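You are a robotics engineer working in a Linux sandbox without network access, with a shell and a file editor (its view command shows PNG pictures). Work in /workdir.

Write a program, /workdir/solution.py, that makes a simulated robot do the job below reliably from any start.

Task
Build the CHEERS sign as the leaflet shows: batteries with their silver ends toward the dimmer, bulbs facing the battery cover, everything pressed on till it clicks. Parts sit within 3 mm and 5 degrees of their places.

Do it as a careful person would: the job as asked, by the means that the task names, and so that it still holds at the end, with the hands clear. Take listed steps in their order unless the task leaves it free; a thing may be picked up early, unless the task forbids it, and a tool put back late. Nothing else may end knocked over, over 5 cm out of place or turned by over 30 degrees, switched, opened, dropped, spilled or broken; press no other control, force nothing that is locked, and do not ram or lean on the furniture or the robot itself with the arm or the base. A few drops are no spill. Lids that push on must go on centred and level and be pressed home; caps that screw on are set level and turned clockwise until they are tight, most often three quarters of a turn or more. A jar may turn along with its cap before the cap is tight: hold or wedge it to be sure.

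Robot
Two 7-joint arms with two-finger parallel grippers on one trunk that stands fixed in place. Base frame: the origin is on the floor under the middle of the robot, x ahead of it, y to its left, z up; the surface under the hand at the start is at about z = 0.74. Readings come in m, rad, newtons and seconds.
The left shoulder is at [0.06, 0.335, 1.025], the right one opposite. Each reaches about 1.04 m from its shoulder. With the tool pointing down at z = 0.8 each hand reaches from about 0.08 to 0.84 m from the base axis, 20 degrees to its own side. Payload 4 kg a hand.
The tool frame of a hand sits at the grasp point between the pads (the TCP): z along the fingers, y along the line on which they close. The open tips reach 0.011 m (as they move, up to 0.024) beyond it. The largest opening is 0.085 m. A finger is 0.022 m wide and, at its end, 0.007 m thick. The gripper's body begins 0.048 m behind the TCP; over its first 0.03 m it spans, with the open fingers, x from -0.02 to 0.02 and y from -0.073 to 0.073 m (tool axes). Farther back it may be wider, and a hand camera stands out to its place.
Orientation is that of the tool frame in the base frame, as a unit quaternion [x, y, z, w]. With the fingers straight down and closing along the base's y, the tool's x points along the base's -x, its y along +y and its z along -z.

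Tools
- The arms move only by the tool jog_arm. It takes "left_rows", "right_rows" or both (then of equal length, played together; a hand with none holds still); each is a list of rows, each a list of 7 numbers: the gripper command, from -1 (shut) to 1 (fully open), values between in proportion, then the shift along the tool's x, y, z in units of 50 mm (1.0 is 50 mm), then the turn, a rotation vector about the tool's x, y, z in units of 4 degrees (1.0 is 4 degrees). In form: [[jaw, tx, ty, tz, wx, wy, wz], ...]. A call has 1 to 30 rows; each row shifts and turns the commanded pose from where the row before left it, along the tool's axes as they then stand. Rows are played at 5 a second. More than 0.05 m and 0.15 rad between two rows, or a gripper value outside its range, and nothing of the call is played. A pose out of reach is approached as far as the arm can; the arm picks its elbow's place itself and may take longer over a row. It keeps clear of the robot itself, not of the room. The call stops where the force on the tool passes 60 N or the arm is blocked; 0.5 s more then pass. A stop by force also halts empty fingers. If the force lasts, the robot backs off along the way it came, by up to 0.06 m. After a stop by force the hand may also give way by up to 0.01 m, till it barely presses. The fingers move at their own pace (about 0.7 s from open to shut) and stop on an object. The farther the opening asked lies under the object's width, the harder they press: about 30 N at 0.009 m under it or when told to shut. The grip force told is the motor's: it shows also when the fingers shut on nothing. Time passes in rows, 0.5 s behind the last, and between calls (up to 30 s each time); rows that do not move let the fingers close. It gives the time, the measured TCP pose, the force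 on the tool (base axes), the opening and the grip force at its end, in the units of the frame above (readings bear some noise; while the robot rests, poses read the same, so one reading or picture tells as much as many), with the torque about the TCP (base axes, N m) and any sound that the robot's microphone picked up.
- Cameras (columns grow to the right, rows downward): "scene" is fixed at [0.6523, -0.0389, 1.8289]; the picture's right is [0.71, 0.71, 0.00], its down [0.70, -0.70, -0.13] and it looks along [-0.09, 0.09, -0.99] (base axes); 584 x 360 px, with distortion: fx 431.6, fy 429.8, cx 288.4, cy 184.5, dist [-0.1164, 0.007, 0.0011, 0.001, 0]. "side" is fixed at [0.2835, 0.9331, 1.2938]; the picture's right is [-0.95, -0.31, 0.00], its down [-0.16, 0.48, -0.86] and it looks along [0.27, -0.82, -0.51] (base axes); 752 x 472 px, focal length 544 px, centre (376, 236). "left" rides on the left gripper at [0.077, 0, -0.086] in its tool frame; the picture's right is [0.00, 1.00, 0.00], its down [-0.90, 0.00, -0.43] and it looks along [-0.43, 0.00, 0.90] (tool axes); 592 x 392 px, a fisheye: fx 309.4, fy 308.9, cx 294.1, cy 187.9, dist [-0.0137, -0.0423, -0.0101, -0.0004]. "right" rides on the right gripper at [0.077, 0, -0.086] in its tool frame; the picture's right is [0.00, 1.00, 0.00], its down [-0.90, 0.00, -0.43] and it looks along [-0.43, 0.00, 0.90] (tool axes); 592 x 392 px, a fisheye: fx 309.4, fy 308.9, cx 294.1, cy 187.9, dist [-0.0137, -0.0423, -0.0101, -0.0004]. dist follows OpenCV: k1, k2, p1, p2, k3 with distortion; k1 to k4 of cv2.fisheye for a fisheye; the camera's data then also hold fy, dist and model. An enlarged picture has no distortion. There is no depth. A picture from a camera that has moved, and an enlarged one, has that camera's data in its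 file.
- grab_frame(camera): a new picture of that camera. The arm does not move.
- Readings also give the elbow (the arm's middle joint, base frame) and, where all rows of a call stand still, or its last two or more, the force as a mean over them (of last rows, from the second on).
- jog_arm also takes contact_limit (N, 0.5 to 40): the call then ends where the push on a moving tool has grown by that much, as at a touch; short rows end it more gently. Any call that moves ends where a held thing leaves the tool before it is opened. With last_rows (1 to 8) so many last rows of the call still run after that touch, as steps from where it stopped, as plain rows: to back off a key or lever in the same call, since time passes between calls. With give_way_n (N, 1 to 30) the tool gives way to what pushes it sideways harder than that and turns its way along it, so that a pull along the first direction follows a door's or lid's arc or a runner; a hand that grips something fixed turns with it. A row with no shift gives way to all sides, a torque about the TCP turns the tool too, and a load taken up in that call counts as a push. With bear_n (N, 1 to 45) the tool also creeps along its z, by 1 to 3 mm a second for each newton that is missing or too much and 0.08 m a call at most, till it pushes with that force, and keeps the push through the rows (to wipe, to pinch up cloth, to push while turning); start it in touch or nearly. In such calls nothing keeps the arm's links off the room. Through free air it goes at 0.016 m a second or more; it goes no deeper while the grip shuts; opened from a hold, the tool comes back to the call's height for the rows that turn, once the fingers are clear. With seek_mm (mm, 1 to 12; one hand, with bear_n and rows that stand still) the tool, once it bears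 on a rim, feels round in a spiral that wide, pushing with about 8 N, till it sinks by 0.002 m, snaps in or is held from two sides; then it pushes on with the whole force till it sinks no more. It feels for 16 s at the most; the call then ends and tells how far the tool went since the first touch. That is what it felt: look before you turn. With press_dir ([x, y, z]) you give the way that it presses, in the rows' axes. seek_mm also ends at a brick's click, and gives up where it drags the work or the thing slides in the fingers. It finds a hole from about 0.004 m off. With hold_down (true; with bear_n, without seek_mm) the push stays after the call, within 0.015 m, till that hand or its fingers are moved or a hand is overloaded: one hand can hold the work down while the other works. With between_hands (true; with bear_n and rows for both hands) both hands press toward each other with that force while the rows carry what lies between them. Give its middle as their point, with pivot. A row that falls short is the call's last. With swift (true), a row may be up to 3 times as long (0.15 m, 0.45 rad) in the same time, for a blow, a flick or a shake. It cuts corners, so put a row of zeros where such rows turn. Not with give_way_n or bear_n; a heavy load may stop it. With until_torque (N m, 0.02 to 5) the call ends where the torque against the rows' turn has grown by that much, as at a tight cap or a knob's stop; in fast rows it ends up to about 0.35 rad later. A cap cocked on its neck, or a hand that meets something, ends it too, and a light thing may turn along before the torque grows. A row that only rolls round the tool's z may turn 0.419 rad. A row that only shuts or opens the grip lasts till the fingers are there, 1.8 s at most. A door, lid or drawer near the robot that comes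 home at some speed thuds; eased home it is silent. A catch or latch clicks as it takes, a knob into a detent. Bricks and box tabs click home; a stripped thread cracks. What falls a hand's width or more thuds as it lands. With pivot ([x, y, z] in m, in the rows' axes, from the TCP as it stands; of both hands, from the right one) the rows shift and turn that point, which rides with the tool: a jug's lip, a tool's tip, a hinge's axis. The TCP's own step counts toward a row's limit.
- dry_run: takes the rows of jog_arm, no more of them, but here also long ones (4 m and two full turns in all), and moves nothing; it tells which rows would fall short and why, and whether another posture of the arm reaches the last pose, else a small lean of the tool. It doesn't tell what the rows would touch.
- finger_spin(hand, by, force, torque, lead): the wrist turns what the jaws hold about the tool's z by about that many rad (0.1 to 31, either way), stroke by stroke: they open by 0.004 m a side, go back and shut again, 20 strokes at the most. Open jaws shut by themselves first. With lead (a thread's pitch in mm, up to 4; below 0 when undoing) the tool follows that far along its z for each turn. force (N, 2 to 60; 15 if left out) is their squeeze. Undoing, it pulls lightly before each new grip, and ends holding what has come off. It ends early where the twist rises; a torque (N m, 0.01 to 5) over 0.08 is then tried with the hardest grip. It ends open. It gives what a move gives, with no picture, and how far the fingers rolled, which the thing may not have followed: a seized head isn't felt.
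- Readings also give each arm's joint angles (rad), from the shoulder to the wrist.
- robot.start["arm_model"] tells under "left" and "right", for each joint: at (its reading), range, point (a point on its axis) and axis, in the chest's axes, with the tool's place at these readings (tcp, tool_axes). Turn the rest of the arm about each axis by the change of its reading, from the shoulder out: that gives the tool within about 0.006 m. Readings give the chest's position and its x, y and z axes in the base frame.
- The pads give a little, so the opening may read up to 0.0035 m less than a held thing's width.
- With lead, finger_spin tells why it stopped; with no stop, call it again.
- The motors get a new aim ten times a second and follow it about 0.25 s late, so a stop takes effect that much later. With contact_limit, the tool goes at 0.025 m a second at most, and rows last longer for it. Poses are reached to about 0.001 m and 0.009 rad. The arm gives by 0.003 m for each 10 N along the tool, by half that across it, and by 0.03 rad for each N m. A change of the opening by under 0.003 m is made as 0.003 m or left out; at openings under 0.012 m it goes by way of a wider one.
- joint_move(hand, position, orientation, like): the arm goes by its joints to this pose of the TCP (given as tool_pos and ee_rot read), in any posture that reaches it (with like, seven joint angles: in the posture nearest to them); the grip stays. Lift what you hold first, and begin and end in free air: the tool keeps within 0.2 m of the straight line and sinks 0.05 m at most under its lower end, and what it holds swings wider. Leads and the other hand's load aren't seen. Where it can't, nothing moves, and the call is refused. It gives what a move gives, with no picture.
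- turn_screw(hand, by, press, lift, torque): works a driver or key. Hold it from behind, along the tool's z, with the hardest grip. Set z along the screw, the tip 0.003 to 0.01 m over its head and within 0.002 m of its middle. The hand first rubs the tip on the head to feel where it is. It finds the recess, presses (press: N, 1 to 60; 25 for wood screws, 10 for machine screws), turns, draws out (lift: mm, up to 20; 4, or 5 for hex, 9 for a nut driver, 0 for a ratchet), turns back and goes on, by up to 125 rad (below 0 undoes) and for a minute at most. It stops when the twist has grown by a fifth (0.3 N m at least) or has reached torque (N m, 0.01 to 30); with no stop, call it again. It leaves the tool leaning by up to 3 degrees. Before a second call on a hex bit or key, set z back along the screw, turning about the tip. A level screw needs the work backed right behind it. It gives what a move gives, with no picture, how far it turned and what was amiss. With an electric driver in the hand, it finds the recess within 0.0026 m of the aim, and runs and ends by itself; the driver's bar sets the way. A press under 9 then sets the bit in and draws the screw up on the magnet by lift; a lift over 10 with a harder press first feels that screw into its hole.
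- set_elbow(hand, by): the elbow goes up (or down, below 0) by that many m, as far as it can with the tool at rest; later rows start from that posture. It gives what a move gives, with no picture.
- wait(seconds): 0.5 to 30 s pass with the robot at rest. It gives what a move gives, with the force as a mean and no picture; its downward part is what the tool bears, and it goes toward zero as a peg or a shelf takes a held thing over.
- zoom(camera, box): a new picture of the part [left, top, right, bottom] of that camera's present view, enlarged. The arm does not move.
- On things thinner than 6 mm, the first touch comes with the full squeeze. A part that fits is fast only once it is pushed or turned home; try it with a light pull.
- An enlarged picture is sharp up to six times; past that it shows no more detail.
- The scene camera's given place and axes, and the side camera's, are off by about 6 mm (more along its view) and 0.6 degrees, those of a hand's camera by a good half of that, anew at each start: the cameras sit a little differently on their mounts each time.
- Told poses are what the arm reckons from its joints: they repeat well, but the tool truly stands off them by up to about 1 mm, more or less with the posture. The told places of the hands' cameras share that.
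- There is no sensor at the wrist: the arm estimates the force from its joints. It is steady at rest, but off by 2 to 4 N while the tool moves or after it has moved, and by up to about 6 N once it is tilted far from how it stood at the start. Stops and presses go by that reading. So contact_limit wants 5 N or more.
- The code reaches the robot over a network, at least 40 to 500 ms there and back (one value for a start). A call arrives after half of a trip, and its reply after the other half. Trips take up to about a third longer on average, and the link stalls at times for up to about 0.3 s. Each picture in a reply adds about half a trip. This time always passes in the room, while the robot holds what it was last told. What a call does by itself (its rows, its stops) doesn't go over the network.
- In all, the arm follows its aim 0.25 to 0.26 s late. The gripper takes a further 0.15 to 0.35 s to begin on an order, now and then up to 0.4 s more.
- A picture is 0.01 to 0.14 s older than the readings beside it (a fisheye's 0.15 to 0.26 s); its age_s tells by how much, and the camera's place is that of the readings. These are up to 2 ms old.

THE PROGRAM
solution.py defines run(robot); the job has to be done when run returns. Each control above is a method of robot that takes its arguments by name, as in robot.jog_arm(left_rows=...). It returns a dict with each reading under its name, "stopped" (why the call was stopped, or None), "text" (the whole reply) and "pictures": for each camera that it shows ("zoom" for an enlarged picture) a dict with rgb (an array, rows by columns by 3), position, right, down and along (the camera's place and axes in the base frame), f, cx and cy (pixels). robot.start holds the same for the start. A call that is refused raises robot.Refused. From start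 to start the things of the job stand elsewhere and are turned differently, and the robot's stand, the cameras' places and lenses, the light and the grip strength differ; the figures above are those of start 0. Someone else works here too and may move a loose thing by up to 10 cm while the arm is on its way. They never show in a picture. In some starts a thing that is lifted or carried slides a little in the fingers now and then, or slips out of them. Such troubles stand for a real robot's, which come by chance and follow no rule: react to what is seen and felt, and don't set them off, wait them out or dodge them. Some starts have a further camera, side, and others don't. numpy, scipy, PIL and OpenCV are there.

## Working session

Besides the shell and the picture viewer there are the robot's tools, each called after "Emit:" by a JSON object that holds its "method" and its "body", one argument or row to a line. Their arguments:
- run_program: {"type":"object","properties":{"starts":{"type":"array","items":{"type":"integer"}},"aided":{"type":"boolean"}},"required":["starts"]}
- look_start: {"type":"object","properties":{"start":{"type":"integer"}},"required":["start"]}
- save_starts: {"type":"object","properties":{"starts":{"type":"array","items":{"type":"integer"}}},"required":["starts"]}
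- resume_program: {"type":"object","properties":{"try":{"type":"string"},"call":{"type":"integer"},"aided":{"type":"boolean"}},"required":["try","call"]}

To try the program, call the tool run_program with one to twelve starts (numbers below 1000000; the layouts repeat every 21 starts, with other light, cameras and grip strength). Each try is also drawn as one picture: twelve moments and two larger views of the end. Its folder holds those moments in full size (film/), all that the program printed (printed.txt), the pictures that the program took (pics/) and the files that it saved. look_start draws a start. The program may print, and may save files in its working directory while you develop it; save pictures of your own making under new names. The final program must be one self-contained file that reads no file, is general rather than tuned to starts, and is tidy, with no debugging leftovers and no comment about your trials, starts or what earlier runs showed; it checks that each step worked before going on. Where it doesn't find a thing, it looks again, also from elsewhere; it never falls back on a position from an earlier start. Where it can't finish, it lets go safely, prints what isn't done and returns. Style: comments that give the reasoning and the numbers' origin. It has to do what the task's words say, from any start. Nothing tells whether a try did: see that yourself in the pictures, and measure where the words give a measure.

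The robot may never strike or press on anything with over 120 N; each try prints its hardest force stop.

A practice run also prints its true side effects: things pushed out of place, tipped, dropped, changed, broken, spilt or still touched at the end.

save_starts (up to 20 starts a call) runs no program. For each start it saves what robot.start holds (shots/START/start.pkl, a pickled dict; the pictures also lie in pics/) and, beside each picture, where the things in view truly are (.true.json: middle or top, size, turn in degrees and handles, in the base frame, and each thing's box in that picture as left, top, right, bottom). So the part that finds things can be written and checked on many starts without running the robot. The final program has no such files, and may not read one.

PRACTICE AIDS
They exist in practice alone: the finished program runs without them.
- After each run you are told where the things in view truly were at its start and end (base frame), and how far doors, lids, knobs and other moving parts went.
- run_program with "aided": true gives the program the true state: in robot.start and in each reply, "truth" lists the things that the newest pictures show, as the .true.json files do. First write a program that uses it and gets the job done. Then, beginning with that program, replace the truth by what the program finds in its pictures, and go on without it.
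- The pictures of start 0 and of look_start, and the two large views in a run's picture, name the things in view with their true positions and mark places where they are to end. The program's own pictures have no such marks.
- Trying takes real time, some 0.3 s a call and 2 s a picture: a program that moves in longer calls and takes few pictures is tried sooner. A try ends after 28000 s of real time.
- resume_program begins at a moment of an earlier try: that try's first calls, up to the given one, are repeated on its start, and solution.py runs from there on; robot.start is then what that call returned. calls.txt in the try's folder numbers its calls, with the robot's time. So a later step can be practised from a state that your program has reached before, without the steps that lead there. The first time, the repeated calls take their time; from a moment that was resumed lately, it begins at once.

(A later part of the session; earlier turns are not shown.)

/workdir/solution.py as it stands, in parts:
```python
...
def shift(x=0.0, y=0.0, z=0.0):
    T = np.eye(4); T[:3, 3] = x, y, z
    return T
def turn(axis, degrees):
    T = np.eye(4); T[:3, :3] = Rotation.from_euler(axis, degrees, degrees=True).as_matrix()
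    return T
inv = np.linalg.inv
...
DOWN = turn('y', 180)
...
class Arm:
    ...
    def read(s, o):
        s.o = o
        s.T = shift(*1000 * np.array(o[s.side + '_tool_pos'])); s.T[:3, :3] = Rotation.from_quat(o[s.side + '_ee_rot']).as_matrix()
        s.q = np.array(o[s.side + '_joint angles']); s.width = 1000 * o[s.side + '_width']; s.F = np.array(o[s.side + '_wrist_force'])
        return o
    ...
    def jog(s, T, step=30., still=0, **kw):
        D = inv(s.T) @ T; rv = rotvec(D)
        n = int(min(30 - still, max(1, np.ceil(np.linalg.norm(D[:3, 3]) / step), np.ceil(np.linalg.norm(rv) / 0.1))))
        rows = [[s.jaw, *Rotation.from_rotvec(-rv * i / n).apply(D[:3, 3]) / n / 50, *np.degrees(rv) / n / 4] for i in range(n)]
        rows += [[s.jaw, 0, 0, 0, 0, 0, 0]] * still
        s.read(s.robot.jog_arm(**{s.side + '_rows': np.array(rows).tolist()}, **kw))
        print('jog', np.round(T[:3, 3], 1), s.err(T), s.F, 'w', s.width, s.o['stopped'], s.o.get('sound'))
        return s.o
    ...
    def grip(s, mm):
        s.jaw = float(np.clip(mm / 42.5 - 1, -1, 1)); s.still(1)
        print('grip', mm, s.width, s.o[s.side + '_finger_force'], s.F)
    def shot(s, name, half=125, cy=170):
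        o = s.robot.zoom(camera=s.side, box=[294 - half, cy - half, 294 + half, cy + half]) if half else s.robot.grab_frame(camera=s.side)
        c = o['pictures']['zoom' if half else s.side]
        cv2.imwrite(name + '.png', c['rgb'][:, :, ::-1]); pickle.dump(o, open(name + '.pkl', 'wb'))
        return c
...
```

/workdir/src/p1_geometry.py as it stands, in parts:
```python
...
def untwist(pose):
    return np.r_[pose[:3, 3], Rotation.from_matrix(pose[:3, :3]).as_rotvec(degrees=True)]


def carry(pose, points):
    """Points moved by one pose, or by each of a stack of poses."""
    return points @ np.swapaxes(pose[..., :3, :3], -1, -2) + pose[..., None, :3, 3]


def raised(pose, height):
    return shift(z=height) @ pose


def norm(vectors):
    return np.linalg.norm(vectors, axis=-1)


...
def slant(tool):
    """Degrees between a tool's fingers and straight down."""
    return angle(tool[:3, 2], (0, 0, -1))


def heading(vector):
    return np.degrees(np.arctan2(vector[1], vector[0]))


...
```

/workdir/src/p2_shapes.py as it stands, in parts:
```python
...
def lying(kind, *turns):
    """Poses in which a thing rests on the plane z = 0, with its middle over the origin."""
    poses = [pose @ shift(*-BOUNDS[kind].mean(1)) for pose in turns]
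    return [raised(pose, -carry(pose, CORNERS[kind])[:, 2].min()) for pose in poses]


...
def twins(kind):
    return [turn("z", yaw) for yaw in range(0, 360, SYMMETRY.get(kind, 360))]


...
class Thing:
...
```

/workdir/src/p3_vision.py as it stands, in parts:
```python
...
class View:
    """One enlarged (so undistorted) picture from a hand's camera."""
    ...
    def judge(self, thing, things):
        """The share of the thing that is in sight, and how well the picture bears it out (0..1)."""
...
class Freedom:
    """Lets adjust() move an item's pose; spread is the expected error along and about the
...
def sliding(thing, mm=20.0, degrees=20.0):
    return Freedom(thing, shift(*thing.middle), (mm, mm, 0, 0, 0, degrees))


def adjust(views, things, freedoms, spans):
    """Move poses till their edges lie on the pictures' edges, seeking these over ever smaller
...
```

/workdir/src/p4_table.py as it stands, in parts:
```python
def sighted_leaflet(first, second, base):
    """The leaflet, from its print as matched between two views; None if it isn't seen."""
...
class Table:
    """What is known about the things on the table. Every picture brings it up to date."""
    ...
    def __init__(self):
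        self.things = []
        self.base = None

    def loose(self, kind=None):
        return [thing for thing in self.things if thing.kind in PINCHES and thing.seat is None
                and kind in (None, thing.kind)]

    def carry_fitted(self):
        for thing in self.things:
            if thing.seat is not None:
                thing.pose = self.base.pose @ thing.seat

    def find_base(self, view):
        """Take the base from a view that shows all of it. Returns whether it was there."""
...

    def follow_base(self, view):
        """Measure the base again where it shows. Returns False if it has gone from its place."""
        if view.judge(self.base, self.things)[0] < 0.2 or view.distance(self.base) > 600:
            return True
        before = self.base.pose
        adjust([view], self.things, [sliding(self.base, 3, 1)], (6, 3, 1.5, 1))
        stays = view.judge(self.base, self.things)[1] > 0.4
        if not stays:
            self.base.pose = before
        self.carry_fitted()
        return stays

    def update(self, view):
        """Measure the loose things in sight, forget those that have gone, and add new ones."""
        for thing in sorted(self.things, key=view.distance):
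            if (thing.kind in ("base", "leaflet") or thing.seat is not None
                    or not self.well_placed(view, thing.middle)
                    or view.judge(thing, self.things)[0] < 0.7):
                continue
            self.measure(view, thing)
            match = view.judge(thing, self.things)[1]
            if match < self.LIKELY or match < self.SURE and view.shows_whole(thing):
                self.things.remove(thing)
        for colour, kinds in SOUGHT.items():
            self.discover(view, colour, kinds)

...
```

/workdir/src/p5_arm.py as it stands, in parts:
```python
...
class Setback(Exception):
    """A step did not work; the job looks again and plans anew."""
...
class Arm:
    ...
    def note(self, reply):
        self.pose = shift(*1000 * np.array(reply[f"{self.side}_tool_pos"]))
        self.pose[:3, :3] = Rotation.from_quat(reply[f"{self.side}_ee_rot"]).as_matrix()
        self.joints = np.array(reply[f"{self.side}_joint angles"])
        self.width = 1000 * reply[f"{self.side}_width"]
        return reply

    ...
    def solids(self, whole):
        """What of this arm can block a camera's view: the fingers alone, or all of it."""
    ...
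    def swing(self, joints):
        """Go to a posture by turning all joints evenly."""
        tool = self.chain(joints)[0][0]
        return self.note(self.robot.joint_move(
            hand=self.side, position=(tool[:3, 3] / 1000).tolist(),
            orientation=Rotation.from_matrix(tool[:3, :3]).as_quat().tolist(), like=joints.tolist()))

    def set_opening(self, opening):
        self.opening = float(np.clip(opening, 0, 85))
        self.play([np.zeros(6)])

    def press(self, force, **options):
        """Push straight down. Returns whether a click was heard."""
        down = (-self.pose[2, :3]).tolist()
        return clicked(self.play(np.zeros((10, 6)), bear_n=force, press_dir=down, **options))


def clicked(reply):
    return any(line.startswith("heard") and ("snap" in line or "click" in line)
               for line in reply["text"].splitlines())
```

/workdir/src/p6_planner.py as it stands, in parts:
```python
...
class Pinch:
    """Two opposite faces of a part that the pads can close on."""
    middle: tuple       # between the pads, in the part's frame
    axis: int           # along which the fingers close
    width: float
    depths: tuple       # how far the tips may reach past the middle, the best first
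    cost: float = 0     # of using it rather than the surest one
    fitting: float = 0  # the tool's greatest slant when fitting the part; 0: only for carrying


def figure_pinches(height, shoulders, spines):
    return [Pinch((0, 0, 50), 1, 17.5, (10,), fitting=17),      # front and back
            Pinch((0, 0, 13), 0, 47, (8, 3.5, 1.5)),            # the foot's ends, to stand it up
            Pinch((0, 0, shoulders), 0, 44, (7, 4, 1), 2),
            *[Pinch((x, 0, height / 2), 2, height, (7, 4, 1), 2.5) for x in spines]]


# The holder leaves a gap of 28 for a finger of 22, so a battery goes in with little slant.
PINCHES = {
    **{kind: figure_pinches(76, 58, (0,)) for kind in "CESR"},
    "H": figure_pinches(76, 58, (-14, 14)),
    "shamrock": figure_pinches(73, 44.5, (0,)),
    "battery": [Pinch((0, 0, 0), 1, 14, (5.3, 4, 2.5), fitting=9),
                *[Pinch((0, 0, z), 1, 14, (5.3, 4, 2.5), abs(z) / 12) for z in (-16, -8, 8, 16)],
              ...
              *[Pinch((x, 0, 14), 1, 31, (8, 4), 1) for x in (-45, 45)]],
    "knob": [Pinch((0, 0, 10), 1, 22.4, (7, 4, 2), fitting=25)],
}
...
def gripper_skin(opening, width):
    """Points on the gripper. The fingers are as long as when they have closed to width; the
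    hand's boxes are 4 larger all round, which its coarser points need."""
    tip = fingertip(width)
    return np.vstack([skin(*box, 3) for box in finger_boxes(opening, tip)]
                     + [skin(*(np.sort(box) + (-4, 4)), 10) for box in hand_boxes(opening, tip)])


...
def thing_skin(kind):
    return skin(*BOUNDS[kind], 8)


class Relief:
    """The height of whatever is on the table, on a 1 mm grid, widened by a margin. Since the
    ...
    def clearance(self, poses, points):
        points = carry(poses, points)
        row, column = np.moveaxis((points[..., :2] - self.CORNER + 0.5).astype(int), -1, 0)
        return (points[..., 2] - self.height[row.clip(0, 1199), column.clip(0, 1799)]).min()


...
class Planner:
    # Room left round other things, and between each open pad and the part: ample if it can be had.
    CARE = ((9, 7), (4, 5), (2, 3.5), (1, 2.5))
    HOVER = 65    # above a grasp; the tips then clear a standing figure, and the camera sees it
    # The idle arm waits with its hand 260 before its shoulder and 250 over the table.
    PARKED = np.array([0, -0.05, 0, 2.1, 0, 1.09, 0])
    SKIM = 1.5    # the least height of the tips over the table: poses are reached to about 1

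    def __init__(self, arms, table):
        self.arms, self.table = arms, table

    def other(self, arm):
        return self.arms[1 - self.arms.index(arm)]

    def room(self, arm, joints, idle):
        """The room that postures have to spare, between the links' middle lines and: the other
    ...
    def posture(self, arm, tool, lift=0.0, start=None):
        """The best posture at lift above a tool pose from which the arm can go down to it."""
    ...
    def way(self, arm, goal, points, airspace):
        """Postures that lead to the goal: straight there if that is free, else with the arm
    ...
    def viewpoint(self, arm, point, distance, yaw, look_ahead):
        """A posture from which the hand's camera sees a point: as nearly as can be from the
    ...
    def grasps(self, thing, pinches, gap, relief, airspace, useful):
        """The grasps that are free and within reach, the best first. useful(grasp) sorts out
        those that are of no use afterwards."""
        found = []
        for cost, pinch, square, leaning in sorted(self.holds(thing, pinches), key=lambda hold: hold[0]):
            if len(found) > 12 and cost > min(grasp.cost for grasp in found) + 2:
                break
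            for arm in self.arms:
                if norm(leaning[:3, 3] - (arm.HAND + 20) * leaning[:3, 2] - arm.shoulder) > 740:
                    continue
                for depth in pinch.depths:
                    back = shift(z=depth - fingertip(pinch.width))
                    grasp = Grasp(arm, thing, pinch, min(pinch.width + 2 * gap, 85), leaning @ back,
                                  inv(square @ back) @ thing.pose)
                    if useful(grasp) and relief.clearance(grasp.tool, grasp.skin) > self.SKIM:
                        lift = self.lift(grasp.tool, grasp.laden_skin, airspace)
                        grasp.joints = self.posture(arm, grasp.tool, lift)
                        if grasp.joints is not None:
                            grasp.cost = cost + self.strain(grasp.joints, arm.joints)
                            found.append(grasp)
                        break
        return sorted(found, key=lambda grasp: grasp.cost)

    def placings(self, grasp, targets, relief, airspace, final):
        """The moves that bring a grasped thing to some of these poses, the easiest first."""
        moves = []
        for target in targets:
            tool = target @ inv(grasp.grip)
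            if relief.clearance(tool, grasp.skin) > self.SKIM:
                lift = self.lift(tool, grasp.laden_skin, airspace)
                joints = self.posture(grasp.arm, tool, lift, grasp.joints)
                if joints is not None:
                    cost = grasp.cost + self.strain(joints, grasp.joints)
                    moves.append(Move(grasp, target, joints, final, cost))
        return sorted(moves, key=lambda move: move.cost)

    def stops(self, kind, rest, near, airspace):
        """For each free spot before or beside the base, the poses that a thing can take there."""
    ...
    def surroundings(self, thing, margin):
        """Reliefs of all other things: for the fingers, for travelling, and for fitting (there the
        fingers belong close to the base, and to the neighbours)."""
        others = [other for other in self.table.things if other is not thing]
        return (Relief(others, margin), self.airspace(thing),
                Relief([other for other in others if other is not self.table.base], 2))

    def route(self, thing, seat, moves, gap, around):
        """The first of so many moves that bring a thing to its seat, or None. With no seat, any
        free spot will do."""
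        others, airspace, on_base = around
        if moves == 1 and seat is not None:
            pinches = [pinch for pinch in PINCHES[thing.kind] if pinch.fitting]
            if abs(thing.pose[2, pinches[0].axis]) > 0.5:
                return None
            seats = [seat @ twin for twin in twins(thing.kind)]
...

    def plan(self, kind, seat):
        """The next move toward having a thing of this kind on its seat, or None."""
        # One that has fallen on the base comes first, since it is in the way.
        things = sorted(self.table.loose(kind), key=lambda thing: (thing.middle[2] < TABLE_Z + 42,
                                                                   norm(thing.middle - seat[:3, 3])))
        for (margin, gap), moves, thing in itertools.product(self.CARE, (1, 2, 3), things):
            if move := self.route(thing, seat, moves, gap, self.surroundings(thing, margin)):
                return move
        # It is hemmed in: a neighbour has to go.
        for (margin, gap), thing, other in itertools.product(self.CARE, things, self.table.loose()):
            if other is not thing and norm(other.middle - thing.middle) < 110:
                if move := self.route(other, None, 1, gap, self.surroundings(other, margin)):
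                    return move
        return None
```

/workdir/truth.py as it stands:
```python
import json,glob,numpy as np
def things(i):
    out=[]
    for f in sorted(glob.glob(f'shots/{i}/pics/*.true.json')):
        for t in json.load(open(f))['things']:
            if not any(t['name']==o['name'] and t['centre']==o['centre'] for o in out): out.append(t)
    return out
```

```bash
cd /workdir; export OMP_NUM_THREADS=1; python - <<'E'
def rep(a,b,n=1):
    global s
    assert s.count(a)>=1,a
    s=s.replace(a,b)
s=open('/workdir/src/p6_planner.py').read()
a=s.index('    def route(self'); b=s.index('    def plan(self')
s=s[:a]+'''    def route(self, thing, seat, moves, gap, around, held=None):
        """The first of so many moves that bring a thing to its seat, or None. With no seat, any
        free spot will do. held is the grasp if the thing is in a hand already."""
        others, airspace, on_base = around

        def grasps(pinches, useful):
            if held:
                return [held] if held.pinch in pinches and useful(held) else []
            return self.grasps(thing, pinches, gap, Relief([thing], 1, others), airspace, useful)

        if moves == 1 and seat is not None:
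            found, seats = [], [seat @ twin for twin in twins(thing.kind)]
            for grasp in grasps([pinch for pinch in PINCHES[thing.kind] if pinch.fitting],
                                lambda grasp: grasp.can_fit(seat)):
                if not found or grasp.cost < min(move.cost for move in found):
                    found += self.placings(grasp, seats, on_base, airspace, True)
            return min(found, key=lambda move: move.cost, default=None)
        # The move before the fitting leaves the thing the way up in which it is fitted. Any other
        # leaves it as it lies, or as it hangs in the hand if that is all that can be done.
        rests = sorted(RESTS[thing.kind], key=lambda rest: -rest[2, :3] @ thing.pose[2, :3])
        if moves == 2:
            rests = RESTS[thing.kind][:1]
        elif not held:
            rests = rests[:1]
        elif seat is None:
            rests += lying(thing.kind, DOWN @ shift(*-held.grip[:3, 3]) @ held.grip)
        near = thing.middle[1] if seat is None else (thing.middle[1] + 2 * seat[1, 3]) / 3
        for rest in rests:
            found = grasps(PINCHES[thing.kind], lambda grasp: grasp.can_set_down(rest))
            for i, grasp in enumerate(found):
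                if sum(earlier.arm is grasp.arm for earlier in found[:i]) > 2:
                    continue
                for poses in itertools.islice(self.stops(thing.kind, rest, near, airspace), 40):
                    for move in self.placings(grasp, poses, others, airspace, False)[:4]:
                        there = Thing(thing.kind, move.target)
                        if seat is None or self.route(there, seat, moves - 1, gap, around):
                            return move
        return None

    def onward(self, held, seat):
        """The move for a thing that is in the hand already."""
        goals = [(seat, moves) for moves in (1, 2, 3) if seat is not None] + [(None, 1)]
        for (seat, moves), (margin, gap) in itertools.product(goals, self.CARE[:2]):
            if move := self.route(held.thing, seat, moves, gap, self.surroundings(held.thing, margin), held):
                return move
        return None

'''+s[b:]
rep('''    cost: float = 0

    @property
    def skin(self):''','''    cost: float = 0
    skim: float = 1.5    # the tips' least height over what lies below: poses are good to about 1

    def can_fit(self, seat):
        """The pads must push it in about straight, and near enough to where they were meant to."""
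        off_centre = carry(self.grip, np.array(self.pinch.middle, float))[0, 0]
        return slant(seat @ inv(self.grip)) < self.pinch.fitting and abs(off_centre) < self.pinch.leeway

    def can_set_down(self, rest):
        """Beyond about 60 degrees of slant the boxes on the wrist touch the table."""
        tool = rest @ inv(self.grip)
        return slant(tool) < 63 and abs(tool[2, 1]) < 0.1 and carry(tool, self.skin)[:, 2].min() > self.skim

    @property
    def skin(self):''')
rep("    SKIM = 1.5    # the least height of the tips over the table: poses are reached to about 1\n","")
rep("> self.SKIM","> grasp.skim")
rep('''when fitting the part; 0: only for carrying
''','''when fitting the part; 0: only for carrying
    leeway: float = 7   # how far from the middle the pads may then be
''')
rep("(5.3, 4, 2.5), fitting=9)","(5.3, 4, 2.5), fitting=10, leeway=2.5)")
rep("fitting=17","fitting=20"); rep("fitting=25","fitting=28")
open('/workdir/src/p6_planner.py','w').write(s)

s=open('/workdir/src/p4_table.py').read()
rep('''        self.base = None

''','''        self.base = None
        self.carried = None   # the thing that is in a hand

''')
a=s.index('    def follow_base'); b=s.index('    def update')
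s=s[:a]+'''    def follow_base(self, view):
        """Measure the base again where it shows. Returns False if it has gone from its place."""
        if view.judge(self.base, self.things)[0] < 0.08 or view.distance(self.base) > 600:
            return True
        before = self.base.pose
        adjust([view], self.things, [sliding(self.base, 3, 1)], (6, 3, 1.5, 1))
        in_sight, match = view.judge(self.base, self.things)
        if match < self.LIKELY:
            self.base.pose = before
        self.carry_fitted()
        return match > 0.4 or in_sight < 0.2

'''+s[b:]
rep('''or thing.seat is not None
''','''or thing.seat is not None or thing is self.carried
''')
open('/workdir/src/p4_table.py','w').write(s)
E
cat > src/p7_job.py <<'E'
# ------------------------------------------------------------------------------------------
# The job.
# ------------------------------------------------------------------------------------------

# The leaflet's steps in their order: each part with its seat in the base's frame. A battery's
# z, its silver end, points along the base's x to the dimmer; the figures' -y faces the cover.
STEPS = [*[("battery", shift(*holder, BASE_TOP + 11) @ turn("y", 90)) for holder in HOLDERS],
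         ("cover", shift(*HOLDERS[1], BASE_TOP)),
         ("knob", shift(*DIMMER, BASE_TOP)),
         *[(kind, shift(*socket, BASE_TOP))
           for kind, socket in zip(["shamrock", *"CHEERS", "shamrock"], SOCKETS)]]


class Job:
    ZOOM = [134, 10, 454, 330]   # the fisheye's middle: 70 degrees wide, the fingers at the bottom
    TOUCH = 6                    # N; the force reading wanders by 2 to 4 N in a move
    # How high above its seat a part that is out of line comes to rest: on the holder's dividers,
    # on the holder itself, on the shaft, or (a figure) on the pins.
    RIMS = {"battery": 15, "cover": 19, "knob": 11}

    def __init__(self, robot):
        self.robot = robot
        self.arms = [Arm(robot, side) for side in ("left", "right")]
        self.table = Table()
        self.planner = Planner(self.arms, self.table)
        self.held = None        # the grasp, while a thing is in a hand
        self.last_seen = None   # where the thing in work was last

    # ---- Getting about ---------------------------------------------------------------------

    def outline(self, arm):
        """The points of a hand and its load, and the relief that they have to stay above."""
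        if self.held and self.held.arm is arm:
            return self.held.laden_skin, self.planner.airspace(self.held.thing)
        return gripper_skin(round(arm.opening), 0), self.planner.airspace()

    def go(self, arm, joints):
        if abs(arm.joints - joints).max() > 0.02:
            for stop in self.planner.way(arm, joints, *self.outline(arm)):
                reply = arm.swing(stop)
                self.check_hold()
                if reply["stopped"]:
                    raise Setback(reply["stopped"])

    def travel(self, arm, joints):
        """One arm works at a time; the other is parked first."""
        other = self.planner.other(arm)
        if abs(other.joints - Planner.PARKED).max() > 0.2:
            self.go(other, Planner.PARKED)
        self.go(arm, joints)

    def rise(self, arm, at_least=0.0):
        """Straight up, till the hand is above everything near it."""
        points, airspace = self.outline(arm)
        height = max(at_least, 20 - airspace.clearance(arm.pose, points))
        if height > 3:
            arm.jog(raised(arm.pose, min(height, 130)), 12)

    def lower(self, arm, goal):
        """Sideways to above a pose, then slowly down till it is reached or something is touched.
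        Returns how far above the pose the tool stopped, and whether a click was heard."""
        arm.jog(raised(goal, arm.pose[2, 3] - goal[2, 3]), 10)
        reply = arm.jog(goal, 2.5, contact_limit=self.TOUCH)
        self.check_hold()
        return arm.pose[2, 3] - goal[2, 3], clicked(reply)

    # ---- Looking ---------------------------------------------------------------------------

    def picture(self, arm):
        arm.note(self.robot.wait(seconds=0.5))   # a picture is up to 0.26 s older than its pose
        self.check_hold()
        picture = self.robot.zoom(camera=arm.side, box=self.ZOOM)["pictures"]["zoom"]
        return View(picture, arm.mount, arm.solids(False) + self.planner.other(arm).solids(True))

    def look(self, arm):
        """Take a picture, and bring the base, the load and the loose things up to date by it."""
        view = self.picture(arm)
        if self.held:
            self.held.thing.pose = self.held.arm.pose @ self.held.grip
        if not self.table.follow_base(view):
            self.rise(arm)
            self.locate_base(arm)
            raise Setback("the base has been moved")
        if self.held:
            self.measure_grip(view)
        self.table.update(view)
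        return view

    def visit(self, arm, point, distance, yaw=0, look_ahead=0):
        """Go to where a point is seen, if there is such a place. yaw counts from the wrist's
        easiest position, in which the camera is on the far side of the hand."""
        bearing = heading(np.subtract(point, arm.shoulder))
        joints = self.planner.viewpoint(arm, point, distance, bearing + 180 + yaw, look_ahead)
        if joints is not None:
            self.travel(arm, joints)
        return joints is not None

    def locate_base(self, arm):
        """Find the base from high above, starting with the middle of the space before the robot."""
        for x, y in ((580, 150), (580, 0), (580, 300), (480, 150), (680, 150), (580, -150)):
            if self.visit(arm, (x, y, TABLE_Z), 480, look_ahead=-5):
                view = self.picture(arm)
                if self.table.find_base(view):
                    return view
        raise Setback("the base is not to be seen")

    def calibrate(self, arm):
        """A hand's camera sits some 4 mm and 0.4 degrees off its told pose. Views of the base
        from opposite sides, slants and distances tell that error from the base's own place."""
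        views, base = [self.locate_base(arm)], self.table.base
        point = base.middle + (0, np.clip(arm.shoulder[1] - base.middle[1], -130, 130), 0)
        for yaw, look_ahead in ((-75, 25), (0, -15), (75, 25)):
            if self.visit(arm, point, 210, yaw, look_ahead):
                views.append(self.picture(arm))
        before = base.pose
        adjust(views, self.table.things, [Freedom(base, shift(*base.middle), (10, 10, 0, 0, 0, 3)),
                                          Freedom(arm.mount, np.eye(4), (4, 4, 6, 0.4, 0.4, 0.4))],
               (12, 8, 5, 3, 1.5, 1))
        if min(view.judge(base, self.table.things)[1] for view in views) < Table.LIKELY:
            base.pose, arm.mount.pose = before, np.eye(4)
            raise Setback("the views of the base don't agree")

    def find_leaflet(self):
        arm, base, views = self.arms[0], self.table.base, []
        for side in (-50, 50):
            if self.visit(arm, base.middle + (190, side, 0), 430, look_ahead=-35):
                views.append(self.picture(arm))
        leaflet = sighted_leaflet(*views, base) if len(views) == 2 else None
        if leaflet is None:
            raise Setback("the leaflet is not to be seen")
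        self.table.things.append(leaflet)

    def survey(self, round_=0, until=lambda: False):
        """Look all over the table; each further round does it from nearer and from other sides."""
        spots = [(140, 0), (140, 340), (-130, 340), (-130, 0), (-130, -340), (140, -340)]
        if round_:
            spots = [(x, y * way) for x, way in ((190, 1), (0, -1), (-190, 1)) for y in range(-440, 441, 220)]
            spots.sort(key=lambda spot: -spot[1] // 500)
        for x, y in spots:
            self.inspect(self.table.base.middle + (x, y, 0), 320 if round_ else 400, (0, 60, -60)[round_ % 3])
            if until():
                return

    def inspect(self, point, distance, yaw=0):
        for arm in sorted(self.arms, key=lambda arm: norm(point - arm.shoulder)):
            if self.visit(arm, point, distance, yaw, look_ahead=-10 if point[0] > 620 else 5):
                return self.look(arm)
        return None

    def search(self, kind, round_):
        """Look for a part: round where it was last seen, then everywhere."""
        if self.last_seen is not None:
            point, self.last_seen = np.r_[self.last_seen[:2], TABLE_Z], None
            for distance, yaw in ((330, 0), (280, 80)):
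                self.inspect(point, distance, yaw)
                if self.table.loose(kind):
                    return
        self.survey(round_, until=lambda: round_ < 2 and self.table.loose(kind))

    # ---- Holding ---------------------------------------------------------------------------

    def check_hold(self):
        """The fingers close further once a thing has slipped out."""
        grasp = self.held
        if grasp:
            self.last_seen = carry(grasp.arm.pose @ grasp.grip, BOUNDS[grasp.thing.kind].mean(1))[0]
            if grasp.arm.width < grasp.pinch.width - 8:
                self.table.things.remove(grasp.thing)
                self.held = self.table.carried = None
                grasp.arm.set_opening(85)
                raise Setback(f"the {grasp.thing.kind} has slipped out of the fingers")

    def measure_grip(self, view):
        """The pads fix a thing across them, but it can slide along them and swing between them."""
        grasp, things = self.held, self.table.things
        thing, tool = grasp.thing, grasp.arm.pose
        pads = tool @ shift(*carry(grasp.grip, np.array(grasp.pinch.middle, float))[0])
        adjust([view], things, [Freedom(thing, pads, (2, 1, 2, 0.3, 3, 0.3))], (5, 3, 1.5, 1))
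        grasp.grip = inv(tool) @ thing.pose

    def take(self, grasp):
        arm, thing = grasp.arm, grasp.thing
        self.last_seen, planned = thing.middle, thing.pose
        self.travel(arm, grasp.joints)
        arm.set_opening(max(grasp.opening, 60))   # so that the fingers hide less
        self.look(arm)
        # It may have been moved, or have been taken for something else from afar.
        thing = min(self.table.loose(thing.kind), key=lambda it: norm(it.middle - self.last_seen), default=None)
        if thing is None:
            raise Setback(f"the {grasp.thing.kind} is not where it was")
        grasp.thing = thing
        self.planner.refresh(grasp, planned)
        arm.set_opening(grasp.opening)
        if self.lower(arm, grasp.tool)[0] > 2:
            raise Setback(f"the fingers met something on their way to the {thing.kind}")
        grasp.grip = grasp.grip if grasp.tool is None else shift(*(inv(arm.pose) @ grasp.tool)[:3, 3] * (1, 0, 1)) @ grasp.grip
        arm.set_opening(0)
        if abs(arm.width - grasp.pinch.width) > 4.5:
            arm.set_opening(grasp.opening)
            raise Setback(f"the fingers did not close on the {thing.kind} as they should")
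        # From here on a touch ends each descent, so the tips may come right down to the table.
        self.held, self.table.carried, grasp.skim = grasp, thing, -2.5
        self.rise(arm, Planner.HOVER)
        self.check_hold()

    def let_go(self):
        grasp, arm = self.held, self.held.arm
        grasp.thing.pose = arm.pose @ grasp.grip
        arm.set_opening(grasp.opening)
        self.held = self.table.carried = None
        self.rise(arm, Planner.HOVER)

    def set_down(self, move):
        grasp, arm = move.grasp, move.grasp.arm
        self.travel(arm, move.joints)
        self.look(arm)
        others, airspace, _ = self.planner.surroundings(grasp.thing, 1)
        if not (self.planner.placings(grasp, [move.target], others, airspace, False)
                and others.clearance(move.target, thing_skin(grasp.thing.kind)) > -5):
            raise Setback("the spot is taken, or the part has slid too far in the fingers")
        if self.lower(arm, raised(move.target @ inv(grasp.grip), -4))[0] > 9:
            raise Setback(f"the {grasp.thing.kind} met something above the table")
        self.let_go()
        grasp.thing.pose = move.target

    def fit(self, move, seat):
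        """Line the held part up with its seat by pictures that show both, and press it home."""
        grasp, arm, base = move.grasp, move.grasp.arm, self.table.base
        thing, rim = grasp.thing, self.RIMS.get(grasp.thing.kind, 10)
        seat = min((seat @ twin for twin in twins(thing.kind)),
                   key=lambda pose: norm(untwist(inv(base.pose @ pose) @ move.target)[3:]))

        def aim():
            self.look(arm)
            if not grasp.can_fit(base.pose @ seat):
                raise Setback(f"the {thing.kind} has slid too far in the fingers")
            return base.pose @ seat @ inv(grasp.grip)

        self.travel(arm, move.joints)
        if self.lower(arm, raised(aim(), rim + 8))[0] > 3:
            raise Setback(f"the {thing.kind} met something above its seat")
        for attempt in range(3):
            goal = aim()
            height, home = self.lower(arm, goal)
            # Pushed down on one end, a battery or the cover would only swing in the fingers.
            if not home and (height < rim - 3 or thing.kind not in ("battery", "cover")):
                seek = {"seek_mm": 3 + attempt} if height > rim - 3 or attempt else {}
                home = arm.press(25 + 5 * attempt, **seek)
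            self.check_hold()
            if home:
                break
            arm.jog(raised(arm.pose, goal[2, 3] + rim + 8 - arm.pose[2, 3]), 5)
        else:
            grasp.skim, grasp.pinch = -2.5, replace(grasp.pinch, fitting=0)   # so it is grasped anew
            raise Setback(f"the {thing.kind} does not click home")
        self.let_go()
        thing.seat = seat
        self.table.carry_fitted()
        if not self.seated(thing, self.look(arm)):
            thing.seat = None
            raise Setback(f"the {thing.kind} is not in its place")

    def seated(self, thing, view):
        """Whether a view shows the thing within the task's 3 mm and 5 degrees of its seat."""
        seat, middle = thing.pose, thing.middle
        adjust([view], self.table.things, [Freedom(thing, shift(*middle), (2, 2, 2, 2, 2, 2))], (5, 3, 1.5, 1))
        good = (view.judge(thing, self.table.things)[1] > 0.5 and norm(thing.middle - middle) < 3
                and norm(untwist(inv(seat) @ thing.pose)[3:]) < 5)
        if good:
            thing.pose = seat
        return good

    # ---- The steps -------------------------------------------------------------------------

    def persist(self, action, tries):
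        """Repeat an action, drawing back after each setback, till it goes through."""
        for left in reversed(range(tries)):
            try:
                return action()
            except (Setback, self.robot.Refused) as setback:
                print(f"Setback: {setback}")
                if not left:
                    raise
                for arm in self.arms:
                    self.rise(arm)

    def build(self, kind, seat):
        """Bring one part to its seat, by as many moves as that takes."""
        rounds = itertools.count()

        def advance():
            for _ in range(8):
                goal = self.table.base.pose @ seat
                if self.held:
                    move = self.planner.onward(self.held, goal if self.held.thing.kind == kind else None)
                elif move := self.planner.plan(kind, goal):
                    self.take(move.grasp)
                if move is None:
                    round_ = next(rounds)
                    if self.held or round_ > 3:
                        break
                    self.search(kind, round_)
                elif move.final:
                    return self.fit(move, seat)
                else:
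                    self.set_down(move)
            raise Setback(f"no way was found to bring the {kind} to its place")

        self.persist(advance, 12)

    def prepare(self):
        for arm in reversed(self.arms):
            self.persist(lambda: self.calibrate(arm), 3)
        self.persist(self.find_leaflet, 2)
        self.persist(self.survey, 3)

    def clear_away(self):
        """Leave nothing in the fingers, and take both hands away."""
        if self.held and (move := self.planner.onward(self.held, None)):
            self.set_down(move)
        for arm in self.arms:
            self.rise(arm)
            self.go(arm, Planner.PARKED)


def run(robot):
    job, to_do = Job(robot), list(STEPS)
    try:
        job.prepare()
        while to_do:
            job.build(*to_do[0])
            to_do.pop(0)
    except (Setback, robot.Refused):
        print("Not fitted: " + ", ".join(kind for kind, _ in to_do))
    job.persist(job.clear_away, 3)
E
python - <<'E'
s=open('/workdir/src/p6_planner.py').read()
s=s.replace('''    def placings(self''','''    def refresh(self, grasp, planned):
        """Carry a grasp over from the pose that it was planned for to the thing's latest one."""
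        thing = grasp.thing
        tool = min((thing.pose @ twin @ inv(planned) @ grasp.tool for twin in twins(thing.kind)),
                   key=lambda tool: norm(untwist(inv(grasp.tool) @ tool)))
        change = untwist(inv(grasp.tool) @ tool)
        relief = Relief(self.table.things, 1)
        if (norm(change[:3]) > 12 or norm(change[3:]) > 8 or relief.clearance(tool, grasp.skin) < 0.5
                or self.posture(grasp.arm, tool) is None):
            raise Setback(f"the {thing.kind} lies otherwise than was thought")
        grasp.tool = tool

    def placings(self''')
open('/workdir/src/p6_planner.py','w').write(s)
s=open('/workdir/src/p7_job.py').read()
s=s.replace("grasp.grip = grasp.grip if grasp.tool is None else shift(","grasp.grip = shift(")
open('/workdir/src/p7_job.py','w').write(s)
E
cat > src/z_dev.py <<'E'


# ======================= development only =======================
import pickle, time, traceback, functools
np.set_printoptions(precision=1, suppress=True, linewidth=200)
DEV = {"n": 0, "t": 0, "truth": None, "job": None}
NAME={'battery':'battery','battery cover':'cover','dimmer knob':'knob','shamrock':'shamrock','sign base':'base','cell rest':'rest','leaflet':'leaflet'}
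def desc(t):
    up = t.pose[2, :3]
    yaw = heading(t.pose[:3, 2] if t.kind == 'battery' else t.pose[:3, 0])
    return "%s %s yaw %.1f up %s" % (t.kind, t.middle, yaw, np.array2string(up, precision=2))
def log(*a): print("[%6.1f]" % DEV["t"], *a, flush=True)
class Spy:
    def __init__(s, r): s.r = r; s.start = r.start; s.Refused = r.Refused
    def __getattr__(s, name):
        f = getattr(s.r, name)
        def g(**kw):
            o = f(**kw)
            DEV["t"] = o.get("time_s", DEV["t"])
            if name == "zoom": DEV["pic"] = o["pictures"]["zoom"]; DEV["truth"] = o.get("truth")
            extra = [l[:150] for l in o["text"].split("\n") if l and not l.startswith(("left_", "right_", "chest", "time_s")) and name != "zoom" and not l.startswith("truth")]
            if extra and name != "wait": log("      ~", name, {k: v for k, v in kw.items() if k in ("contact_limit", "bear_n", "seek_mm")}, " / ".join(extra))
            return o
        return g
def wrap(cls, name):
    def deco(h):
        f = getattr(cls, name)
        setattr(cls, name, lambda *a, **k: h(f, *a, **k))
    return deco
@wrap(Job, "picture")
def _(f, job, arm):
    v = f(job, arm); DEV["n"] += 1; v.n = DEV["n"]
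    g = job.held
    ok, jpg = cv2.imencode(".png", DEV["pic"]["rgb"])
    pickle.dump(dict(pic={**DEV["pic"], "rgb": None}, png=jpg, mount=arm.mount.pose, side=arm.side, tool=arm.pose, width=arm.width,
                     blinds=arm.solids(False) + job.planner.other(arm).solids(True), truth=DEV["truth"],
                     things=[(t.kind, t.pose, t.seat) for t in job.table.things],
                     held=g and (job.table.things.index(g.thing), g.grip, PINCHES[g.thing.kind][0].middle if g.pinch not in PINCHES[g.thing.kind] else g.pinch.middle)), open("v%03d.pkl" % v.n, "wb"))
    return v
@wrap(Table, "update")
def _(f, tb, v):
    before = {t: t.pose for t in tb.things}; t0 = time.process_time()
    f(tb, v)
    for t in before:
        if t not in tb.things: log("   v%d  - lost" % v.n, desc(t))
        elif t.seat is None and t.kind != 'base' and norm(t.middle - Thing(t.kind, before[t]).middle) > 3: log("   v%d  * moved" % v.n, desc(t), t.middle - Thing(t.kind, before[t]).middle)
    for t in tb.things:
        if t not in before: log("   v%d  + new" % v.n, desc(t), "%.2f %.2f" % v.judge(t, tb.things))
@wrap(Table, "follow_base")
def _(f, tb, v):
    b = tb.base.pose; r = f(tb, v); d = untwist(inv(b) @ tb.base.pose); j = v.judge(tb.base, tb.things)
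    if not r or norm(d[:2]) > 2.5 or (j[0] > 0.08 and j[1] < 0.7): log("   v%d  base" % v.n, r, d, "%.2f %.2f" % j)
    return r
@wrap(Job, "calibrate")
def _(f, job, arm):
    f(job, arm); log("calibrated", arm.side, np.array2string(untwist(arm.mount.pose), precision=2), desc(job.table.base))
@wrap(Job, "find_leaflet")
def _(f, job):
    f(job); t = job.table.things[-1]; log("leaflet", t.pose[:3, 3], heading(t.pose[:3, 0]))
@wrap(Job, "measure_grip")
def _(f, job, v):
    g = job.held; m = np.array(g.pinch.middle, float); a = g.grip
    f(job, v)
    log("   v%d  grip" % v.n, carry(g.grip, m)[0], "d", carry(g.grip, m)[0] - carry(a, m)[0], untwist(g.grip @ inv(a))[3:], "%.2f %.2f" % v.judge(g.thing, job.table.things), "w %.1f" % g.arm.width)
@wrap(Job, "take")
def _(f, job, g):
    log("TAKE", g.arm.side, desc(g.thing), "pinch", PINCHES[g.thing.kind].index(g.pinch), "slant %.0f lean %.0f open %.0f" % (slant(g.tool), np.degrees(np.arcsin(g.tool[2, 1])), g.opening))
    f(job, g)
@wrap(Job, "set_down")
def _(f, job, m):
    log(" PUT", desc(Thing(m.grasp.thing.kind, m.target))); f(job, m)
@wrap(Job, "fit")
def _(f, job, m, seat):
    log(" FIT", m.grasp.thing.kind); f(job, m, seat)
@wrap(Job, "lower")
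def _(f, job, arm, goal):
    r = f(job, arm, goal); log("      lower h %.1f" % r[0], r[1], "err", (arm.pose - goal)[:2, 3], untwist(arm.pose @ inv(goal))[3:]); DEV["goal"] = goal; return r
@wrap(Arm, "press")
def _(f, arm, force, **k):
    r = f(arm, force, **k); log("      press", force, k, r, (arm.pose - DEV["goal"])[:3, 3]); return r
@wrap(Job, "seated")
def _(f, job, t, v):
    s, m = t.pose, t.middle
    adjust([v], job.table.things, [Freedom(t, shift(*m), (2, 2, 2, 2, 2, 2))], (5, 3, 1.5, 1))
    log("   v%d  seated?" % v.n, t.middle - m, untwist(t.pose @ inv(s))[3:], "%.2f %.2f" % v.judge(t, job.table.things)); t.pose = s
    return f(job, t, v)
_run = run
def run(robot):
    try: _run(Spy(robot))
    except Exception: traceback.print_exc(file=__import__("sys").stdout)
    log("END pictures", DEV["n"])
E
cat > build.sh <<'E'
cd /workdir; if [ "$1" = final ]; then cat src/p[0-9]_*.py > solution.py; else cat src/p[0-9]_*.py src/z_dev.py > solution.py; fi; python -c "import ast;ast.parse(open('solution.py').read())"; wc -l solution.py
E
sh build.sh; python t3.py "[0,5]"
```

```text
1612 solution.py
0 bat:L0 bat:L0 bat:L7tR0 cov:L0 kno:L0 sha:R1L0 C:R1L0 H:L1L1L0 E:R1L0 E:L1L1L0 R:L1L0 S:L1L1R0 sha:R1L0 | 9s max 1.7 trav 306 legs 79
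5 bat:L0 bat:L0 bat:L0 cov:L2/11L0 kno:L0 sha:R1L0 C:R1L1L0 H:L1L1L0 E:L1/6L1L0 E:R1L2L0 R:L3L1R0 S:L1L1R0 sha:R1R0 | 9s max 0.8 trav 317 legs 92
```

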